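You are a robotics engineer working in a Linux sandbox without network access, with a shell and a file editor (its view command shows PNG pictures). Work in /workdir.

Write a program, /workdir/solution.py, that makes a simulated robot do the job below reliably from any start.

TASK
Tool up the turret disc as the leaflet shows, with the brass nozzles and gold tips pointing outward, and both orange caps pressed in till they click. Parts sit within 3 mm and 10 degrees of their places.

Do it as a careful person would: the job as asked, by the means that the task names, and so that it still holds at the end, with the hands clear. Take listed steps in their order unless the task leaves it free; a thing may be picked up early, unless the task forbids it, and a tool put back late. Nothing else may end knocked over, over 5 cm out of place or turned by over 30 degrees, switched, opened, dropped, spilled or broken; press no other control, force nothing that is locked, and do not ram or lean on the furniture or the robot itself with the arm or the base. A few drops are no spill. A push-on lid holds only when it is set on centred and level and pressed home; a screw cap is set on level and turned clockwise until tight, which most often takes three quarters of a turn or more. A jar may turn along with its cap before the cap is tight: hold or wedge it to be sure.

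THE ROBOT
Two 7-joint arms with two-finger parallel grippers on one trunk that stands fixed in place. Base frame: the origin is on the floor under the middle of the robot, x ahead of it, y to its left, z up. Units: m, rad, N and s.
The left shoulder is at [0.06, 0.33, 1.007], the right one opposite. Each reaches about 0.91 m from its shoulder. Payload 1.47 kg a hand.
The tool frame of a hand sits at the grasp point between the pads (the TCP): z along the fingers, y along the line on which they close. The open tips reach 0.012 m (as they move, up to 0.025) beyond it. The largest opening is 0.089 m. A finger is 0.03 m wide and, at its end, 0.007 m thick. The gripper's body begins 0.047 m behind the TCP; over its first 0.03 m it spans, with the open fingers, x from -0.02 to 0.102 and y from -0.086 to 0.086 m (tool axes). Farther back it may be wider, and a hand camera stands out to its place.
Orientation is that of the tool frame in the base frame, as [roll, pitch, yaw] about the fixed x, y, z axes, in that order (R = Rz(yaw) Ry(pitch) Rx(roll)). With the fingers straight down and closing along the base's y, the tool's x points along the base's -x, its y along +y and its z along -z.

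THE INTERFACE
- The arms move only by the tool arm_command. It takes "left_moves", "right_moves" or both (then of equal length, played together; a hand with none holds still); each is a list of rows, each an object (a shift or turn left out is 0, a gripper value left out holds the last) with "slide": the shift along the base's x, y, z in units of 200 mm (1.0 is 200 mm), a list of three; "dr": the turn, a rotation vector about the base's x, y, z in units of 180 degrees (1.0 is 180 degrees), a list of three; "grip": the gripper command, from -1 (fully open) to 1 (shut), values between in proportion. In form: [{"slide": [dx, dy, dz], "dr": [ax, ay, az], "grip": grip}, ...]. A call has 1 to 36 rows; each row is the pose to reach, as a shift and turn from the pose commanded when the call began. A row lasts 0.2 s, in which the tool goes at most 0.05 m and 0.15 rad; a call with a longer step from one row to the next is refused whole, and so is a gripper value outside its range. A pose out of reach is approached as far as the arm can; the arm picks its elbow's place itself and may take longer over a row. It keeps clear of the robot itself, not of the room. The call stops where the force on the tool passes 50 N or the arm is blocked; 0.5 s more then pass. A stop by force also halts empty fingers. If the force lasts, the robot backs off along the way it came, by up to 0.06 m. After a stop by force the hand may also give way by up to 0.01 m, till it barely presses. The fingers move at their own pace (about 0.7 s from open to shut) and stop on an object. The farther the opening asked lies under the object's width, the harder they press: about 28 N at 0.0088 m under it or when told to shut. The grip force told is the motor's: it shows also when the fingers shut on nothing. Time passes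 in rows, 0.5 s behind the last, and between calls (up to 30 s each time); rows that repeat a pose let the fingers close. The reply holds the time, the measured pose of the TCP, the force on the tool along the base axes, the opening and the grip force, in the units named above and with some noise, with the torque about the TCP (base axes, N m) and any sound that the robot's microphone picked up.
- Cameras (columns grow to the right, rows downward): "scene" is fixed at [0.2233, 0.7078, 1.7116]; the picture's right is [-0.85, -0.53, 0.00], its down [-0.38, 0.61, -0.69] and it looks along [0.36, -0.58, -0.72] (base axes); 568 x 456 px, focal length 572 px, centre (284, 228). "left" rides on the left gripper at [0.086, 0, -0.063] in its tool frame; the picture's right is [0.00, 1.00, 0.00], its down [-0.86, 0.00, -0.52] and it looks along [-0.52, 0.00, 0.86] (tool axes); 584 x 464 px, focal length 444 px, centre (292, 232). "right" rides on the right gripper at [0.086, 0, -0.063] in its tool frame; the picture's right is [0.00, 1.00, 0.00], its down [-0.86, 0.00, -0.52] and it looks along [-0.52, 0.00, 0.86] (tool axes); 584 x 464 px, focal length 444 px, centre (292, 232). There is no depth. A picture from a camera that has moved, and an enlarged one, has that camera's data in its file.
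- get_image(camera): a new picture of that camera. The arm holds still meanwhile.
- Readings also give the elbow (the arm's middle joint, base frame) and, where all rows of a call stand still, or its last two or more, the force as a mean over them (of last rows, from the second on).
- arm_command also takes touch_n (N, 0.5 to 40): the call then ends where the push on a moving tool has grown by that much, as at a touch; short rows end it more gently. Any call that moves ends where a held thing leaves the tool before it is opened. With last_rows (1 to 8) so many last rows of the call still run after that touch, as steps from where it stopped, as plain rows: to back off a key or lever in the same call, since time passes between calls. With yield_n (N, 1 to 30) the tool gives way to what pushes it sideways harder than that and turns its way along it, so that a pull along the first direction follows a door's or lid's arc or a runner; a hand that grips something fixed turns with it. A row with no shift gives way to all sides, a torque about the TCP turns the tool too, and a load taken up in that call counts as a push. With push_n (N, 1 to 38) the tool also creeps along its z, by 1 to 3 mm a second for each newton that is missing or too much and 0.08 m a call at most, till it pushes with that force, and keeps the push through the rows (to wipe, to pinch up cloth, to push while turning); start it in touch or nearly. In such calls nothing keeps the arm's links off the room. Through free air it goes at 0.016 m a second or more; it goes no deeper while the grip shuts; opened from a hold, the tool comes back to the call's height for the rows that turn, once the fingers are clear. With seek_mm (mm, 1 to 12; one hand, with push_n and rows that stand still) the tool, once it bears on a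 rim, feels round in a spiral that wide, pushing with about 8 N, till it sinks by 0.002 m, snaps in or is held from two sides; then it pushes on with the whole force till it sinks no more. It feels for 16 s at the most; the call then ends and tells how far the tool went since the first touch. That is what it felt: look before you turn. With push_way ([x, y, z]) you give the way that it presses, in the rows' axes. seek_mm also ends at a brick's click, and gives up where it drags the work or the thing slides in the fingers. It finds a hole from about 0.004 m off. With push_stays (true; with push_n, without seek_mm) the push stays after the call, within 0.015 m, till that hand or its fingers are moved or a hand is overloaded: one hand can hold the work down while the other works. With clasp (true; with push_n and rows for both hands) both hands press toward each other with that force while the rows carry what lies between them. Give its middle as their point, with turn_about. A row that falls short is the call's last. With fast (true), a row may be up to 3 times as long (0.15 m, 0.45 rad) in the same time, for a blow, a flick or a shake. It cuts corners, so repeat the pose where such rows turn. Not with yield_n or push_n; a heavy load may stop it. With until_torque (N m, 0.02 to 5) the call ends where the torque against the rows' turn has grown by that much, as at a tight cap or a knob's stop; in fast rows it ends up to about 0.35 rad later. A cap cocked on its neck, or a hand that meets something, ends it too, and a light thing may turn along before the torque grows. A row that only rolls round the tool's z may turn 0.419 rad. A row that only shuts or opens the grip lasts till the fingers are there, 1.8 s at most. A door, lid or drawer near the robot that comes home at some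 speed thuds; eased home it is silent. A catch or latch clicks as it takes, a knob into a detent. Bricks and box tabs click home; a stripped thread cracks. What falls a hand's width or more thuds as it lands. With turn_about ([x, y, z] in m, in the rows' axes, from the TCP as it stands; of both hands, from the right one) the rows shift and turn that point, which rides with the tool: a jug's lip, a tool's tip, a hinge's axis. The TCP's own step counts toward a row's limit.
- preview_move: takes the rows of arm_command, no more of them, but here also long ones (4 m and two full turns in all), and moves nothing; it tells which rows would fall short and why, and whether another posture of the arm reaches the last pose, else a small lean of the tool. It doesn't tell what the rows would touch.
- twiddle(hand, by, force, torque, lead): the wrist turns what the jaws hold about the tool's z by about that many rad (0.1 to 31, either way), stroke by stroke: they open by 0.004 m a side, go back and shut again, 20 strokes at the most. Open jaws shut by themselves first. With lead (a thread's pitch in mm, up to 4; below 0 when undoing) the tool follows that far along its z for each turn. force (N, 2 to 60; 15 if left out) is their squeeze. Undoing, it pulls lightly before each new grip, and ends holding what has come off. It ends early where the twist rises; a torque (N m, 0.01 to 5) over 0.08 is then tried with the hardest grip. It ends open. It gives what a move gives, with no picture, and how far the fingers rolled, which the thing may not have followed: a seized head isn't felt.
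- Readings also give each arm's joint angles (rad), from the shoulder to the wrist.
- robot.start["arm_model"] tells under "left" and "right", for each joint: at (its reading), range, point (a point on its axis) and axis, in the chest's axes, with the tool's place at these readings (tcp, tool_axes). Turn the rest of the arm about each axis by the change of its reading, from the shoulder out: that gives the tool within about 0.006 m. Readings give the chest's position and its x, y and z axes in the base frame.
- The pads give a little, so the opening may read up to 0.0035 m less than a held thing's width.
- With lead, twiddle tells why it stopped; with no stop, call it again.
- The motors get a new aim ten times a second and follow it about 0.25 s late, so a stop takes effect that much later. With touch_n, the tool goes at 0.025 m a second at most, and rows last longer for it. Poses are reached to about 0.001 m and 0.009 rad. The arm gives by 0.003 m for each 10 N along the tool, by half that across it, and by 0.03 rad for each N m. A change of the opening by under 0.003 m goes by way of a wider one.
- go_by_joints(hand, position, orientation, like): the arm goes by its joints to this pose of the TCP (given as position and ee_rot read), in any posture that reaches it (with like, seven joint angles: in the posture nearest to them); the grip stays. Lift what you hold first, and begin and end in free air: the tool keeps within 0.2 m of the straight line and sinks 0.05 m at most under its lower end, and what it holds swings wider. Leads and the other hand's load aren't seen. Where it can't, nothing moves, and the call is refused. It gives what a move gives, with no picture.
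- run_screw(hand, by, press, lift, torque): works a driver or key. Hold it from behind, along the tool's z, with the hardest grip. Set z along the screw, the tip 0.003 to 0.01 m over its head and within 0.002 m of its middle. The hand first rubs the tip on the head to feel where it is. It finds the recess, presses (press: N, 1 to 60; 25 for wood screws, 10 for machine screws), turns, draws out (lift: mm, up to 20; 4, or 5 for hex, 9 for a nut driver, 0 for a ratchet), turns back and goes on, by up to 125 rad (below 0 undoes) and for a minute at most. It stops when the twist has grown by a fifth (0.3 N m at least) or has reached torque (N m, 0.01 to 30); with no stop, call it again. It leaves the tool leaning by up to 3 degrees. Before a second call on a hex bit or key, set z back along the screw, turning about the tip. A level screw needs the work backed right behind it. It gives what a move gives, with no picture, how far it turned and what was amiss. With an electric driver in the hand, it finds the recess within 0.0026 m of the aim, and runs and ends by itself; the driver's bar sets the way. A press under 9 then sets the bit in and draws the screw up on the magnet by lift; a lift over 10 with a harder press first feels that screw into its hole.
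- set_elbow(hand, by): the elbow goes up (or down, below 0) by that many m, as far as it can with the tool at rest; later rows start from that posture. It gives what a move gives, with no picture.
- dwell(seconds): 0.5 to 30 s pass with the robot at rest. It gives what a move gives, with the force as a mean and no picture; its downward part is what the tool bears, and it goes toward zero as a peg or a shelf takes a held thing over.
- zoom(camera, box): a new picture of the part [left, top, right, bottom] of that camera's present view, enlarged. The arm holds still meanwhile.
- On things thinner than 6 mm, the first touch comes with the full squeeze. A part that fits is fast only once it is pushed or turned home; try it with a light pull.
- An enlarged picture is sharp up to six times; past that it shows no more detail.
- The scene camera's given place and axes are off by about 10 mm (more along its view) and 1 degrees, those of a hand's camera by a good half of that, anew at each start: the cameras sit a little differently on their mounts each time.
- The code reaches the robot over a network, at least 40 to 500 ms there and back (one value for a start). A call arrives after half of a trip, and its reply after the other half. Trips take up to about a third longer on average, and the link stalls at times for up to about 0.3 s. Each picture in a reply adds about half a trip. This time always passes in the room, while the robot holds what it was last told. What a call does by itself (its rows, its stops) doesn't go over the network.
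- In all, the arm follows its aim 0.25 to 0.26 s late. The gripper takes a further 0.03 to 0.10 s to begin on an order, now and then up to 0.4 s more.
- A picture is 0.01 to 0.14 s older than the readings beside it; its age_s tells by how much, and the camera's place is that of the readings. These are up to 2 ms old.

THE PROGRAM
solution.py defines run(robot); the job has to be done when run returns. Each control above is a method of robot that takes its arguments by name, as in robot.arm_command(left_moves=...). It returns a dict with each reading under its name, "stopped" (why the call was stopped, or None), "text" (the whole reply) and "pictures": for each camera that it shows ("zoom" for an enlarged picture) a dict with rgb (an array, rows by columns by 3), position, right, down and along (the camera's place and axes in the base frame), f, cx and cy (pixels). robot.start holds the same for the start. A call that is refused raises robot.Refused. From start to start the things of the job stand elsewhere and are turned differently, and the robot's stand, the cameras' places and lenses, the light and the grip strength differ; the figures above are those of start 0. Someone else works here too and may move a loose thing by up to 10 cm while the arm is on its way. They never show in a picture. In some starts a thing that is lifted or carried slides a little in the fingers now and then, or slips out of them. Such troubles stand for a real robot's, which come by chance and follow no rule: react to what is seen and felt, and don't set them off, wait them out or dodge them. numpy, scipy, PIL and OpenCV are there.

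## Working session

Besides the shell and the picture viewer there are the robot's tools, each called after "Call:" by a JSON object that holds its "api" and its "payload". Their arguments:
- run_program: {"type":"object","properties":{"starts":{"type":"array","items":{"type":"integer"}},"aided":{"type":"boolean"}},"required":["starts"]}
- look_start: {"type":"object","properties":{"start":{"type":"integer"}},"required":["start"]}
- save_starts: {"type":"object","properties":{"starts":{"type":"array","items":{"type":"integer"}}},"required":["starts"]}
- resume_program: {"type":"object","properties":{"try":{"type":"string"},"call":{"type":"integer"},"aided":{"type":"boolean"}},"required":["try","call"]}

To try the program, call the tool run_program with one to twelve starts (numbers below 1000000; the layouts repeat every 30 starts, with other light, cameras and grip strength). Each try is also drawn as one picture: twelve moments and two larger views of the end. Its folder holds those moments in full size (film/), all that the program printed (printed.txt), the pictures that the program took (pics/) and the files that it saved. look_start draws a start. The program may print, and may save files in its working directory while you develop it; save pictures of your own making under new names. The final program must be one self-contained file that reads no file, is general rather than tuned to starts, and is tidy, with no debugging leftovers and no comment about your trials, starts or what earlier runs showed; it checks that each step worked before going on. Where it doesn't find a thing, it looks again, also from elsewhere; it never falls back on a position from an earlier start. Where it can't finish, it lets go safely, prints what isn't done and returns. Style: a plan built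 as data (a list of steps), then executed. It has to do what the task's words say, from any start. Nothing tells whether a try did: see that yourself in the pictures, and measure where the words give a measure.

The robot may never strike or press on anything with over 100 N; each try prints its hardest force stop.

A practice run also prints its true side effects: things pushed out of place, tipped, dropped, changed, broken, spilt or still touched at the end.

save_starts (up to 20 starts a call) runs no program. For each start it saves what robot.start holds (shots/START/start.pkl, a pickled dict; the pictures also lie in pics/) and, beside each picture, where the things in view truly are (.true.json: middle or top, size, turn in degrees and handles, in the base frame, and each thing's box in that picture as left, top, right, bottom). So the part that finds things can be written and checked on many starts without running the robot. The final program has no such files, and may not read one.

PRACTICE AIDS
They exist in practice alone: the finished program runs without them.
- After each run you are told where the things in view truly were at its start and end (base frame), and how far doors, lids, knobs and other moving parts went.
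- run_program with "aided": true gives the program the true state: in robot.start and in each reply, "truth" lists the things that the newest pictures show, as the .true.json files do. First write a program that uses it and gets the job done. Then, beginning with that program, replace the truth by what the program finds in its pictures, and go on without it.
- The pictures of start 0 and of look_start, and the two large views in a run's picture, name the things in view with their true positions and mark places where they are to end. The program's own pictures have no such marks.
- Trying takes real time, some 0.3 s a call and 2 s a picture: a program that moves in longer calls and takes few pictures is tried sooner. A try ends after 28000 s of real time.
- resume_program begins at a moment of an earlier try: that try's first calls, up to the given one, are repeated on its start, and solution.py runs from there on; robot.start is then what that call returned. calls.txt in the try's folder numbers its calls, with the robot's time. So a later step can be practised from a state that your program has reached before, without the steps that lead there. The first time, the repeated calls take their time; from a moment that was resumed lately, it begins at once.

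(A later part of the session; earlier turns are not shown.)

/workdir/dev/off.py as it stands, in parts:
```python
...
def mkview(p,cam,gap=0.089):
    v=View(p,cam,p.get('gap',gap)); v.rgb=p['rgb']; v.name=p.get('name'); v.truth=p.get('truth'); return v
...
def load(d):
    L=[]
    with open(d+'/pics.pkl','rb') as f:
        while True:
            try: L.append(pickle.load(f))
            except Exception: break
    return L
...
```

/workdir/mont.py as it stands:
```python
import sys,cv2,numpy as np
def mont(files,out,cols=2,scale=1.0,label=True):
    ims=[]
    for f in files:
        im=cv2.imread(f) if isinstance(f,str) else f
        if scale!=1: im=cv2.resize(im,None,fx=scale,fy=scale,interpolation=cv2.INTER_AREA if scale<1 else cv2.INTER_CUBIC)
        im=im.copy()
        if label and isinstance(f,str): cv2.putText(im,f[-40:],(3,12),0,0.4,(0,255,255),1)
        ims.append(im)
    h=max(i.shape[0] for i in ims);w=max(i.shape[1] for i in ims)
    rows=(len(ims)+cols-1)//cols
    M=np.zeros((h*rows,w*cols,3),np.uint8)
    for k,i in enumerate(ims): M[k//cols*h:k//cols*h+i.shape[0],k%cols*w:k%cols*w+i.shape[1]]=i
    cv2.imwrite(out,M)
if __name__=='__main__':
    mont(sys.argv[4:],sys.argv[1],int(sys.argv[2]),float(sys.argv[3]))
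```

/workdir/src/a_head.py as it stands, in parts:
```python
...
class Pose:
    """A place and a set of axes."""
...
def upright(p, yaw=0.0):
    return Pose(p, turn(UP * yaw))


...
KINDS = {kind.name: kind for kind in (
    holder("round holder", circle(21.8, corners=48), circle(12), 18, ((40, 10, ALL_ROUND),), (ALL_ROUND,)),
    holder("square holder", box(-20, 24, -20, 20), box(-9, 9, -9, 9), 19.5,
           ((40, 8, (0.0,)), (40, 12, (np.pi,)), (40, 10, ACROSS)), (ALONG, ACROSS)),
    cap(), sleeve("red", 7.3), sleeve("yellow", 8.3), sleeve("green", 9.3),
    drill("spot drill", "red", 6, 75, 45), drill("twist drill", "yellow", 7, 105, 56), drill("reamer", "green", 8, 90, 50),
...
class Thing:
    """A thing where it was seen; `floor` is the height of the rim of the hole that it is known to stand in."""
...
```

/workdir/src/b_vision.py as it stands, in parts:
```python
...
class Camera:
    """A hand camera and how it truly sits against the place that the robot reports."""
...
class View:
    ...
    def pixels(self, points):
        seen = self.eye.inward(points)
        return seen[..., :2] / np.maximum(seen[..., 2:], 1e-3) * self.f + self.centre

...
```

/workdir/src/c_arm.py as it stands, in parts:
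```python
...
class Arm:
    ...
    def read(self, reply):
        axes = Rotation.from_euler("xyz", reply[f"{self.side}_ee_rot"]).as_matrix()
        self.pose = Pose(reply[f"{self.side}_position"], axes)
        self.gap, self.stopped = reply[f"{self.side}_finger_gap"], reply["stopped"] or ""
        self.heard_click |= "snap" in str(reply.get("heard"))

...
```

```bash
cd /workdir/runs; grep -v '^  #' 020_start5/log.txt | cut -c1-170 | grep -v '^slab' | awk '/STEP/{s=$0; p=0; next} /FORCED|EXC/{if(!p){print s}; p=1} p' | grep -v 'None$' | head -130
```

```text
STEP round holder at station 4 133
EXC Retry the left arm did not get there (stopped in row 6 (left hand): the held thing left the tool; the commanded pose is now the measured one)
stray [619.3 238.6 779.8] round holder p [0.5998 0.2386 0.749 ] yaw 91.7 tilt 1.2 s 0.72 TRUE [-1.1  0.3 -1. ] 90.0 0 (92 1)
stray close round holder p [0.6003 0.2388 0.7488] yaw 91.8 tilt 1.6 s 0.67 TRUE [-1.4  0.1 -0.8] 90.0 0 (92 2)
errand ===== round holder at station 4 left [0.6003 0.2388 0.7488] tilt 2 head 2 lean 17 glean 15 spare 22 gcost 0.0 w 43.6
hover d [-0.8 -0.5  0.2] rot [0. 0. 0.] s 0.82 TRUE [-0.6  0.5 -1. ] 90.0 0 (92 2)
held d [-2.4  0.   0. ] rot [-0.3 -0.8 -1.1] s 0.57 TRUE [ 0.4 -0.6  0.5] 87.0 52 (88 52)
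FORCED round holder at station 4
EXC Refused -1.1752808988764047 is not a number from -1 to 1
held d [-0.2  0.1  0.1] rot [ 0.   0.1 -0.1] s 0.55 TRUE [ 0.4 -0.6  0.4] 87.0 52 (88 52)
down [0.3 0.4 0.5]
seated d [ 0.   0.  -0.2] rot [ 0.   0.  -0.6] s 0.74 TRUE [ 1.1 -0.3  0.4] 45.0 0 (44 0)
STEP round holder at station 6 576
FORCED round holder at station 6
EXC Retry the left arm did not get there (stopped: the held thing left the tool (forced))
stray [715.2 -16.1 779.8] round holder p [0.5572 0.1754 0.7633] yaw 94.3 tilt 93.0 s 0.52 TRUE [ 2.8 -1.5  0.4] 87.0 90 (94 93)
stray close round holder p [0.5606 0.1759 0.7639] yaw 87.1 tilt 90.2 s 0.54 TRUE [-0.6 -0.3 -1.8] 87.0 90 (87 90)
errand ===== round holder at station 6 left [0.5606 0.1759 0.7639] tilt 90 head -6 lean 28 glean 105 spare 6 gcost 0.4 w 19.0
hover d [-1.1 -1.4 -0.3] rot [0. 0. 0.] s 0.54 TRUE [ 0.5  1.  -1.5] 87.0 90 (87 90)
held d [ -0.1   7.5 -17.1] rot [  9.3 -36.3  21.1] s 0.10 TRUE [ -1.5  12.2 -29.9] 0.0 167 (39 65)
EXC Retry it can't be made out in the fingers
held d [ -0.1   7.6 -17. ] rot [  9.1 -43.8  25.5] s 0.07 TRUE [ -1.5  12.1 -29.9] 0.0 167 (51 65)
EXC Retry it can't be made out in the fingers
held d [ -0.1   5.3 -15. ] rot [ 14.3 -45.   23.3] s 0.06 TRUE [ -0.9  15.2 -28.9] 0.0 167 (44 70)
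EXC Retry it can't be made out in the fingers
stray [699.8 495.1 779.8] round holder p [0.6755 0.4931 0.8087] yaw 45.9 tilt 174.8 s 0.55 TRUE [-1.5  0.7 -2.9] 90.0 180 (46 175)
stray close round holder p [0.6762 0.4936 0.8086] yaw 44.6 tilt 175.9 s 0.51 TRUE [-1.4  0.4 -2.7] 90.0 180 (45 176)
errand ===== round holder at station 6 left [0.6762 0.4936 0.8086] tilt 176 head 15 lean 4 glean 180 spare 22 gcost 0.0 w 19.0
hover d [ 0.7  0.1 -0.4] rot [0. 0. 0.] s 0.48 TRUE [-2.1  0.3 -2.3] 90.0 180 (45 176)
held d [-0.7 -1.8 -1.5] rot [ 1.4 37.4 26.8] s 0.66 TRUE [ 0.6 -0.2  0.9] 68.0 130 (69 130)
errand ===== round holder at station 6 right [ 0.6207 -0.0031  1.0709] tilt 98 head -89 lean 78 glean 20 spare 22 gcost 0.2 w 43.6
hover d [-0.6  1.9 -5.4] rot [0. 0. 0.] s 0.68 TRUE [ 0.8 -1.2  3.1] 177.0 103 (179 98)
EXC Retry it is no longer where it was seen
held d [-1.3 -0.2 -0.2] rot [ 0.  -2.1  4.6] s 0.69 TRUE [ 0.2 -0.7  0.9] 73.0 130 (71 130)
errand ===== round holder at station 6 right [ 0.6207 -0.0031  1.0723] tilt 101 head -90 lean 81 glean 20 spare 22 gcost 0.2 w 43.6
hover d [-1.4  0.6 -1.4] rot [0. 0. 0.] s 0.70 TRUE [ 1.8 -0.1  0.2] 178.0 102 (178 101)
held d [ 2.6  3.2 -2.7] rot [ 0.  -0.2 -0.3] s 0.53 TRUE [-0.1  0.4 -0.7] -73.0 52 (-74 53)
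down [1.2 0.1 1.2]
seated d [0.  0.  2.4] rot [0.  0.  0.7] s 0.92 TRUE [ 0.1 -0.  -2.2] -44.0 0 (-44 0)
STEP cap at station 3 1851
FORCED cap at station 3
EXC Retry the left arm did not get there (stopped in row 12 (left hand): the held thing left the tool; the commanded pose is now the measured one)
stray [705.3 157.9 779.8] cap p [0.7875 0.2693 0.7597] yaw -107.8 tilt 2.9 s 0.82 TRUE [ 12.8  86.3 -11.7] 180.0 0 (-108 3)
stray close cap p [0.7866 0.2692 0.7602] yaw 29.9 tilt 3.3 s 0.75 TRUE [ 12.9  86.5 -12.1] 180.0 0 (30 3)
errand ===== cap at station 3 left [0.7866 0.2692 0.7602] tilt 3 head -11 lean 18 glean 20 spare 22 gcost 0.2 w 21.7
hover d [ 0.  -0.6 -0. ] rot [0. 0. 0.] s 0.86 TRUE [ 12.9  87.1 -12.1] 180.0 0 (30 3)
held d [-0.4  0.1  0.1] rot [10.1 21.4 20.1] s 0.67 TRUE [ 189.2  377.7 -278. ] 180.0 0 (60 53)
down [0.2 0.4 2.2]
seated d [ 0.   0.  -0.3] rot [0. 0. 0.] s 0.79 TRUE [140.7 265.3 -35.5] 180.0 0 (90 0)
STEP red sleeve at station 1 2186
FORCED red sleeve at station 1
EXC Retry the right arm did not get there (stopped: the held thing left the tool (forced))
stray [619.3 -49.9 779.8] red sleeve p [ 0.5769 -0.1253  0.7476] yaw 61.2 tilt 1.2 s 0.86 TRUE [ 0.3 -0.4  0.4] -78.0 0 (61 1)
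stray close red sleeve p [ 0.5767 -0.1256  0.7484] yaw -41.5 tilt 0.3 s 0.87 TRUE [ 0.3 -0.4 -0.4] -78.0 0 (-42 0)
errand ===== red sleeve at station 1 right [ 0.5767 -0.1256  0.7484] tilt 0 head 48 lean 15 glean 15 spare 22 gcost 0.0 w 27.9
hover d [ 0.1 -0.2  0. ] rot [0. 0. 0.] s 0.91 TRUE [ 0.2 -0.1 -0.4] -78.0 0 (-42 0)
held d [ 1.4 -0.7  0.6] rot [ 21.1 -58.5  50. ] s 0.65 TRUE [ 0.3  1.5 -0.4] -131.0 51 (5 52)
down [ 0.7 -0.1  1.7]
seek [ 1.2 -0.6  0.2]
seated d [0.  0.  3.2] rot [0. 0. 0.] s 0.84 TRUE [ 0.7 -0.7 -3. ] -104.0 0 (180 0)
STEP yellow sleeve at station 4 2477
FORCED yellow sleeve at station 4
EXC Retry the right arm did not get there (stopped: the held thing left the tool (forced))
stray [ 621.9 -264.   779.8] yellow sleeve p [ 0.5993 -0.3399  0.7719] yaw 15.1 tilt 0.3 s 0.86 TRUE [ 0.8 -0.2  0.1] -80.0 0 (15 0)
stray close yellow sleeve p [ 0.599  -0.3395  0.7722] yaw -144.1 tilt 0.4 s 0.88 TRUE [ 0.9 -0.5 -0.2] -80.0 0 (-144 0)
errand ===== yellow sleeve at station 4 right [ 0.599  -0.3395  0.7722] tilt 0 head -4 lean 20 glean 20 spare 22 gcost 0.2 w 28.1
hover d [-0.2  0.   0. ] rot [0. 0. 0.] s 0.95 TRUE [ 1.  -0.5 -0.3] -80.0 0 (-144 0)
held d [ 2.2 -0.6  0.5] rot [  59.9 -127.4  106.2] s 0.61 TRUE [ 0.   1.6 -1. ] -67.0 53 (38 53)
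down [0.8 0.1 2. ]
seek [ 0.6 -0.5  0.8]
seated d [0.  0.  3.6] rot [0. 0. 0.] s 0.95 TRUE [ 0.1 -0.3 -3.4] -35.0 0 (45 0)
seated d [-0.2 -0.   1.4] rot [0. 0. 0.] s 0.78 TRUE [ 0.3 -0.3 -1.2] -35.0 0 (45 0)
STEP green sleeve at station 6 2842
FORCED green sleeve at station 6
EXC Retry the right arm did not get there (stopped: the held thing left the tool (forced))
stray [719.9 -63.  779.8] green sleeve p [ 0.6477 -0.1705  0.7485] yaw 18.0 tilt 78.5 s 0.63 TRUE [0.8 0.6 0.9] -5.0 82 (18 79)
stray close green sleeve p [ 0.6478 -0.1697  0.7502] yaw -177.4 tilt 80.6 s 0.70 TRUE [ 0.7 -0.1 -0.1] -5.0 82 (-177 81)
errand ===== green sleeve at station 6 right [ 0.6478 -0.1697  0.7502] tilt 81 head -76 lean 10 glean 90 spare 22 gcost 0.2 w 21.7
hover d [ 0.1 -0.  -0. ] rot [0. 0. 0.] s 0.61 TRUE [ 0.6 -0.1 -0.1] -5.0 82 (-177 81)
held d [ 0.  -0.1  0.4] rot [0.4 3.6 4.3] s 0.69 TRUE [ 0.6 -0.2 -0.5] 121.0 41 (-37 40)
errand ===== green sleeve at station 6 left [0.6192 0.013  1.0447] tilt 46 head -14 lean 47 glean 20 spare 22 gcost 0.2 w 28.1
hover d [-0.3  0.4 -0.1] rot [0. 0. 0.] s 0.82 TRUE [ 0.1 -0.9 -1.1] 118.0 47 (-45 46)
held d [-0.3 -3.2 -2.7] rot [ -49.6 -117.5  -97.6] s 0.68 TRUE [ 0.9 -1.   0.3] 131.0 52 (161 52)
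down [-0.2  0.1 -0. ]
seated d [ 0.   0.  -1.4] rot [0. 0. 0.] s 0.89 TRUE [ 1.1 -0.   1.6] 91.0 0 (-45 0)
STEP spot drill at station 1 3226
FORCED spot drill at station 1
EXC Retry the right arm did not get there (stopped: the held thing left the tool (forced))
stray [ 661.3 -123.1  779.8] spot drill p [ 0.7117 -0.1943  0.7443] yaw -110.1 tilt 89.3 s 0.53 TRUE [0.8 0.4 1.2] -113.0 90 (-110 89)
stray close spot drill p [ 0.7114 -0.1943  0.7442] yaw -101.9 tilt 87.5 s 0.61 TRUE [0.9 0.2 0.1] -113.0 90 (-102 88)
errand ===== spot drill at station 1 right [ 0.7114 -0.1943  0.7442] tilt 88 head -24 lean 3 glean -90 spare 12 gcost 1.5 w 12.0
hover d [-0.  -0.2 -0. ] rot [0. 0. 0.] s 0.69 TRUE [0.9 0.4 0.2] -113.0 90 (-102 88)
EXC Retry the right arm did not get there (stopped in row 20 (right hand): the held thing left the tool; the commanded pose is now the measured one)
stray [ 653.6 -157.2  779.8] spot drill p [ 0.6628 -0.115   0.8395] yaw -18.4 tilt 138.5 s 0.13 TRUE [-288.3 -149.8 -805.3] -121.0 90 (-18 139)
stray [ 619.3 -200.3  779.8] spot drill p [ 0.6654 -0.1041  0.844 ] yaw -42.1 tilt 151.7 s 0.16 TRUE [-287.2 -152.9 -804.9] -121.0 90 (-42 152)
stray [619.3  -0.3 779.8] spot drill p [ 0.6693 -0.0856  0.8524] yaw 95.8 tilt 161.7 s 0.07 TRUE [-285.4 -149.9 -810.8] -121.0 90 (96 162)
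stray [ 809.3 -200.3  779.8] spot drill p [ 0.6817 -0.3461  0.8071] yaw 36.3 tilt 128.1 s 0.00 TRUE [-302.2   77.3 -778. ] -121.0 90 (36 128)
stray [809.3  -0.3 779.8] spot drill p [ 0.6978 -0.0456  0.7849] yaw -22.7 tilt 64.4 s 0.15 TRUE [-302.1 -169.4 -795.2] -121.0 90 (-23 64)
stray [ 619.3 -400.3  779.8] spot drill p [ 0.6738 -0.4324  0.7749] yaw -85.4 tilt 94.2 s 0.00 TRUE [-300.4  155.  -766.1] -121.0 90 (-85 94)
stray [619.3 199.7 779.8] spot drill p [0.6498 0.1048 0.8455] yaw 88.3 tilt 149.2 s 0.23 TRUE [-283.3 -326.8 -807.3] -121.0 90 (88 149)
stray [809.3 199.7 779.8] spot drill p [0.9229 0.0797 0.7356] yaw 37.7 tilt 35.8 s 0.00 TRUE [-531.6 -331.7 -760. ] -121.0 90 (38 36)
stray [ 619.3 -600.3  779.8] spot drill p [ 0.6703 -0.3643  0.7933] yaw 98.7 tilt 112.7 s 0.01 TRUE [-294.8  158.8 -772.8] -121.0 90 (99 113)
stray [ 809.3 -600.3  779.8] spot drill p [ 0.6718 -0.4005  0.7686] yaw -149.5 tilt 36.3 s 0.07 TRUE [-298.8  138.3 -792.8] -121.0 90 (-150 36)
stray [809.3 399.7 779.8] spot drill p [0.9399 0.3228 0.7589] yaw 48.4 tilt 52.8 s 0.00 TRUE [-556.8 -534.8 -775.6] -121.0 90 (48 53)
EXC GiveUp the spot drill was not found
STEP twist drill at station 4 4036
FORCED twist drill at station 4
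EXC Retry the right arm did not get there (stopped: the held thing left the tool (forced))
stray [ 748.3 -274.8  779.8] twist drill p [ 0.7531 -0.319   0.747 ] yaw 37.2 tilt 1.9 s 0.73 TRUE [0.5 0.7 0.5] -84.0 0 (37 2)
stray close twist drill p [ 0.7534 -0.3203  0.8484] yaw 1.8 tilt 180.0 s 0.73 TRUE [0.6 0.3 4.1] -84.0 0 (2 180)
errand ===== twist drill at station 4 right [ 0.7534 -0.3203  0.8484] tilt 180 head 2 lean 15 glean -165 spare 22 gcost 0.0 w 14.0
hover d [-0.2  0.1  0.1] rot [0. 0. 0.] s 0.59 TRUE [0.7 0.2 4. ] -84.0 0 (2 180)
held d [ 1.  -0.4  0.3] rot [-28.9  83.3 -70. ] s 0.51 TRUE [ 1.7 -3.   2.1] -83.0 52 (-119 128)
errand ===== twist drill at station 4 left [ 0.6131 -0.0201  1.0551] tilt 93 head 65 lean 75 glean 20 spare 22 gcost 0.2 w 13.6
hover d [ 2.1 -0.3  0.8] rot [0. 0. 0.] s 0.00 TRUE [-1.7 -3.5  0.1] 170.0 87 (167 93)
EXC Retry it is no longer where it was seen
held d [ 0.2 -0.1  0.1] rot [ 2.5 -7.3  6.3] s 0.51 TRUE [ 1.4 -2.5  2.7] -83.0 51 (-108 128)
errand ===== twist drill at station 4 left [ 0.6178 -0.021   1.0537] tilt 93 head 82 lean 73 glean 20 spare 22 gcost 0.2 w 13.6
hover d [ 1.5 -0.1 -0. ] rot [0. 0. 0.] s 0.00 TRUE [-1.7 -3.3  0.9] 177.0 88 (176 93)
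EXC Retry it is no longer where it was seen
held d [-0.4  0.  -0. ] rot [-0.  -0.3 -0.3] s 0.52 TRUE [ 1.1 -2.9  3. ] -83.0 52 (-108 128)
errand ===== twist drill at station 4 left [ 0.6228 -0.0208  1.0541] tilt 93 head 100 lean 73 glean 20 spare 22 gcost 0.2 w 13.6
hover d [ 1.2  0.  -0.4] rot [0. 0. 0.] s 0.00 TRUE [-0.9 -3.6  1.1] -176.0 87 (-177 93)
EXC Retry it is no longer where it was seen
held d [ 0.2  0.2 -0.2] rot [-24.8  75.  -62.4] s 0.50 TRUE [ 1.1 -2.4  2.3] -82.0 51 (175 128)
errand ===== twist drill at station 4 left [ 0.6275 -0.0198  1.0553] tilt 93 head 117 lean 75 glean 20 spare 22 gcost 0.2 w 13.6
hover d [2.7 0.8 0.4] rot [0. 0. 0.] s 0.36 TRUE [-2.  -4.8  0.3] -168.0 87 (176 93)
held d [-1.2  0.3  0.3] rot [-26.7 -57.3 -47.5] s 0.56 TRUE [-1.3 -4.  -1.8] -1.0 127 (44 53)
down [ 0.4 -0.1  4.4]
seek [ 0.8 -0.6  3.3]
```

```bash
cd /workdir/runs; grep -n -A12 'down \[ 0.4 -0.1 19.2\]' 020_start1/log.txt | cut -c1-260; echo; grep -n -B2 -A12 'STEP round holder at station 6' 020_start1/log.txt | cut -c1-200; grep -n 'pic\|stray\|held\|hover' 020_start5/log.txt | grep -B9 -A8 'stray close twist' | cut -c1-140; cat ../dev/off.py | head -40
```

```text
697:down [ 0.4 -0.1 19.2]
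698-  #586 2094.4 arm_co r n=2 {'push_n': 12, 'seek_mm': 4, 'push_way': [0, 0, -1]} p [0.7213, 0.0598, 0.8588] F [-5.1, 2.0, 9.5] gap 0.0283 q [0.26, 0.99, 0.45, 1.05, -0.36, 0.82, -0.12]  
699-seek [ 0.5 -1.6 -1.3]
700-  #587 2096.4 arm_co r n=2  p [0.7212, 0.06, 0.8588] F [0.3, -0.6, 0.1] gap 0.0403 q [0.26, 0.99, 0.45, 1.05, -0.36, 0.82, -0.12]  
701-  #588 2098.5 arm_co r n=6  p [0.7046, 0.0368, 0.915] F [0.4, 0.4, 0.2] gap 0.0403 q [0.19, 0.82, 0.48, 1.19, -0.32, 0.86, -0.13]  
702-EXC Retry the right arm did not get there (out of reach)
703-  #589 2101.5 dwell l n=0 {'seconds': 2} p [0.5003, 0.3794, 1.0523] F [0.3, -0.2, 0.1] gap 0.0887 q [-0.33, -0.39, 0.18, 2.29, 0.16, 0.89, -0.24]  
704-  #590 2107.3 arm_co r n=24  p [0.5014, -0.3749, 1.0507] F [-0.1, 0.2, -0.4] gap 0.0403 q [-0.36, -0.39, 0.21, 2.29, 0.18, 0.89, -0.25]  
705-  #591 2108.7 arm_co r n=2  p [0.4992, -0.3793, 1.0508] F [0.2, 0.0, 0.4] gap 0.0403 q [-0.37, -0.4, 0.21, 2.3, 0.18, 0.9, -0.25]  
706-  #592 2109.9 go_by_ r n=0  p [0.5, -0.3798, 1.0517] F [-0.8, 0.2, -0.9] gap 0.0403 q [-0.37, -0.39, 0.21, 2.29, 0.18, 0.9, -0.25]  
707-  #593 2114.5 arm_co l n=18  p [0.7039, 0.1442, 1.0041] F [0.8, -0.1, -0.3] gap 0.0887 q [0.14, 0.84, 0.38, 0.74, -0.32, 1.59, 1.4]  
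708-  #594 pic 180 left
709-  #595 2120.3 arm_co l n=20  p [0.7282, 0.06, 1.0131] F [-0.9, -0.6, 0.6] gap 0.0887 q [0.17, 0.88, 0.55, 0.74, -0.45, 1.39, 0.15]  

366-  #307 pic 096 right
367-seated d [ 0.   0.  -0.5] rot [ 0.   0.  -0.1] s 0.88 TRUE [0.7 0.1 0.2] 0.0 0 (-0 0)
368:STEP round holder at station 6 1931
369-errand ===== round holder at station 6 left [0.5973 0.2392 0.7482] tilt 0 head 69 lean 20 glean 20 spare 22 gcost 0.2 w 43.6
370-  #308 1219.0 arm_co r n=24  p [0.51, -0.364, 1.0527] F [-0.3, 0.1, -0.8] gap 0.0529 q [-0.05, -0.36, -0.03, 2.27, 0.02, 0.88, -0.09]  
371-  #309 1220.6 arm_co r n=3  p [0.5002, -0.3796, 1.052] F [-0.1, 0.5, -0.5] gap 0.0529 q [-0.06, -0.38, -0.06, 2.29, 0.02, 0.89, -0.13]  
372-  #310 1222.0 go_by_ r n=0  p [0.5001, -0.3797, 1.052] F [0.1, -0.2, 0.4] gap 0.0529 q [-0.33, -0.39, 0.17, 2.29, 0.15, 0.9, -0.23]  
373-  #311 1227.8 arm_co l n=24  p [0.5856, 0.2126, 0.903] F [0.1, 0.0, 0.5] gap 0.0660 q [-0.25, 0.36, 0.67, 1.87, -0.65, 1.09, 1.93]  
374-  #312 1229.3 arm_co l n=3  p [0.5861, 0.2117, 0.8868] F [0.1, -0.2, 0.0] gap 0.0660 q [-0.23, 0.38, 0.65, 1.89, -0.67, 1.06, 1.96]  
375-  #313 pic 097 left
376-hover d [ 0.5 -1.   0.1] rot [0. 0. 0.] s 0.79 TRUE [ 0.2  1.7 -0.4] 90.0 0 (89 0)
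377-  #314 1232.1 arm_co l n=5  p [0.5929, 0.2269, 0.8432] F [0.3, 0.0, 0.0] gap 0.0660 q [-0.22, 0.46, 0.6, 1.91, -0.75, 0.97, 2.0]  
378-  #315 1234.7 arm_co l n=8 {'touch_n': 8} p [0.5962, 0.2349, 0.816] F [-0.5, -0.9, 0.5] gap 0.0660 q [-0.21, 0.51, 0.56, 1.92, -0.79, 0.92, 2.02]  
379-  #316 1237.0 arm_co l n=2  p [0.596, 0.2358, 0.8162] F [-0.4, 0.0, 0.7] gap 0.0436 q [-0.22, 0.5, 0.56, 1.92, -0.79, 0.92, 2.02]  
380-  #317 1239.2 arm_co l n=6  p [0.5953, 0.2354, 0.8555] F [0.0, 0.8, -4.3] gap 0.0436 q [-0.26, 0.44, 0.62, 1.91, -0.73, 0.99, 1.96]  
964:  #803 pic 236 right
966:  #805 pic 237 right
968:  #807 pic 238 right
970:  #809 pic 239 right
971:stray [ 748.3 -274.8  779.8] twist drill p [ 0.7531 -0.319   0.747 ] yaw 37.2 tilt 1.9 s 0.73 TRUE [0.5 0.7 0.5] -84.0 0 (37 2)
973:  #811 pic 240 right
975:  #813 pic 241 right
977:  #815 pic 242 right
979:  #817 pic 243 right
980:stray close twist drill p [ 0.7534 -0.3203  0.8484] yaw 1.8 tilt 180.0 s 0.73 TRUE [0.6 0.3 4.1] -84.0 0 (2 180)
986:  #822 pic 244 right
987:hover d [-0.2  0.1  0.1] rot [0. 0. 0.] s 0.59 TRUE [0.7 0.2 4. ] -84.0 0 (2 180)
995:  #830 pic 245 left
998:  #833 pic 246 left
1000:  #835 pic 247 left
1001:  #836 pic 248 right
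1002:held d [ 1.  -0.4  0.3] rot [-28.9  83.3 -70. ] s 0.51 TRUE [ 1.7 -3.   2.1] -83.0 52 (-119 128)
1010:  #843 pic 249 left
import sys,pickle,time,glob
sys.path.insert(0,'/workdir')
from mont import mont
for f in sorted(glob.glob('/workdir/src/[a-z]_*.py')): exec(compile(open(f).read(),f,'exec'))
np.set_printoptions(precision=4,suppress=True,linewidth=200)
def mkview(p,cam,gap=0.089):
    v=View(p,cam,p.get('gap',gap)); v.rgb=p['rgb']; v.name=p.get('name'); v.truth=p.get('truth'); return v
def draw(v,things,scale=2,others=(),crop=None):
    im=cv2.resize(v.rgb[...,::-1],None,fx=scale,fy=scale,interpolation=cv2.INTER_CUBIC)
    for t in things:
        for u in v.outline(t,[o for o in others if o is not t])[1]:
            c=np.round((u+.5)*scale-.5).astype(int); im[c[1]-1:c[1]+1,c[0]-1:c[0]+1]=(255,0,255)
    if crop:
        c=(v.pixels(things[0].middle)*scale).astype(int); im=cv2.getRectSubPix(im,(crop,crop),(float(c[0]),float(c[1])))
    return im
def desc(t): return '%s p %s yaw %.1f tilt %.1f s %.2f'%(t.kind.name,t.pose.p,np.degrees(t.pose.yaw),np.degrees(t.pose.tilt),t.score)
ON_HAND=Pose([0.086, 0, -0.063], Rotation.from_matrix(np.array([[0, -0.856, -0.517], [1, 0, 0], [0, -0.517, 0.856]])).as_matrix())
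def load(d):
    L=[]
    with open(d+'/pics.pkl','rb') as f:
        while True:
            try: L.append(pickle.load(f))
            except Exception: break
    return L
TRUE={'round holder':[(0.5978,0.40,180),(0.5978,0.24,90),(0.6826,0.32,0)],'square holder':[(0.5978,0.32,-90),(0.6826,0.24,180),(0.6826,0.40,180)],'cap':[(0.8,0.285,0),(0.8,0.355,0)],
'red sleeve':[(0.585,-0.32,0)],'yellow sleeve':[(0.585,-0.395,0)],'green sleeve':[(0.585,-0.245,0)],'spot drill':[(0.755,-0.245,0)],'twist drill':[(0.755,-0.32,0)],'reamer':[(0.755,-0.395,0)],
'roughing tool':[(0.67,-0.395,180)],'finishing tool':[(0.67,-0.245,180)],'chamfering tool':[(0.67,-0.32,180)]}
def true_things(): return [Thing(KINDS[k],upright([x,y,0.74+KINDS[k].racked[0]],np.radians(a)),0.74+sum(KINDS[k].racked)) for k in TRUE for x,y,a in TRUE[k]]
```

```bash
cd /workdir/runs; sed -n '584,590p' 020_start1/calls.txt | cut -c1-900; sed -n '690,697p' 020_start1/log.txt | cut -c1-250; cd ..; cat > /tmp/a.py <<'E'
exec(open('/workdir/dev/off.py').read())
L=load('/workdir/runs/020_start5'); C=pickle.load(open('/workdir/runs/020_start5/cams.pkl','rb'))
cams={}
for s,(p,R,m) in C.items(): cams[s]=Camera(Pose(p,R)); cams[s].mount=m
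ims=[]
t=Thing(KINDS['twist drill'],upright([0.7535,-0.3195,0.748]),0.772)
for i in list(range(236,245)):
    v=mkview(L[i],cams[L[i]['side']]); c=(v.pixels(t.middle)*3).astype(int)
    im=cv2.resize(v.rgb[...,::-1],None,fx=3,fy=3,interpolation=cv2.INTER_CUBIC); ims.append(cv2.getRectSubPix(im,(400,400),(float(c[0]),float(c[1]))))
for i in range(245,250):
    ims.append(cv2.resize(L[i]['rgb'][...,::-1][:,60:524],(400,400)))
ims.append(ims[0]*0)
cv2.imwrite('/workdir/pics/a.png',np.vstack([np.hstack(ims[i:i+5]) for i in (0,5,10)]))
E
OMP_NUM_THREADS=1 python /tmp/a.py
```

```text
584 2072.6 s arm_command
585 2075.5 s arm_command
586 2094.4 s arm_command
587 2096.4 s arm_command
588 2098.5 s arm_command
589 2101.5 s dwell
590 2107.3 s arm_command
  #579 2058.8 arm_co r n=5  p [0.5708, -0.3932, 0.8307] F [0.4, 0.5, -0.4] gap 0.0502 q [-0.34, 0.2, 0.2, 2.37, -0.2, 0.23, 0.22]  
  #580 2061.4 arm_co r n=8 {'touch_n': 8} p [0.581, -0.3954, 0.8021] F [-0.1, -0.1, 0.3] gap 0.0502 q [-0.3, 0.3, 0.14, 2.33, -0.27, 0.16, 0.27]  
  #581 2063.2 arm_co r n=2  p [0.5809, -0.3954, 0.8021] F [-0.3, -0.7, -0.7] gap 0.0283 q [-0.3, 0.3, 0.14, 2.33, -0.27, 0.16, 0.27]  
  #582 2065.1 arm_co r n=5  p [0.5812, -0.3946, 0.8324] F [-0.4, -0.1, -1.2] gap 0.0283 q [-0.34, 0.23, 0.2, 2.33, -0.21, 0.24, 0.22]  
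  #583 2071.0 arm_co r n=24  p [0.7215, 0.0618, 0.9192] F [0.1, -0.3, -0.6] gap 0.0283 q [0.28, 0.96, 0.48, 0.93, -0.36, 0.98, -0.13]  
  #584 2072.6 arm_co r n=3  p [0.7213, 0.0606, 0.9035] F [0.0, 0.1, -2.4] gap 0.0283 q [0.27, 0.97, 0.48, 0.96, -0.37, 0.94, -0.13]  
  #585 2075.5 arm_co r n=13 {'touch_n': 8} p [0.7212, 0.0613, 0.8793] F [0.2, 0.4, -1.1] gap 0.0283 q [0.27, 0.99, 0.47, 1.0, -0.37, 0.89, -0.12] stopped in row 10 (right hand): the force on the tool changed by as mu 
down [ 0.4 -0.1 19.2]
```

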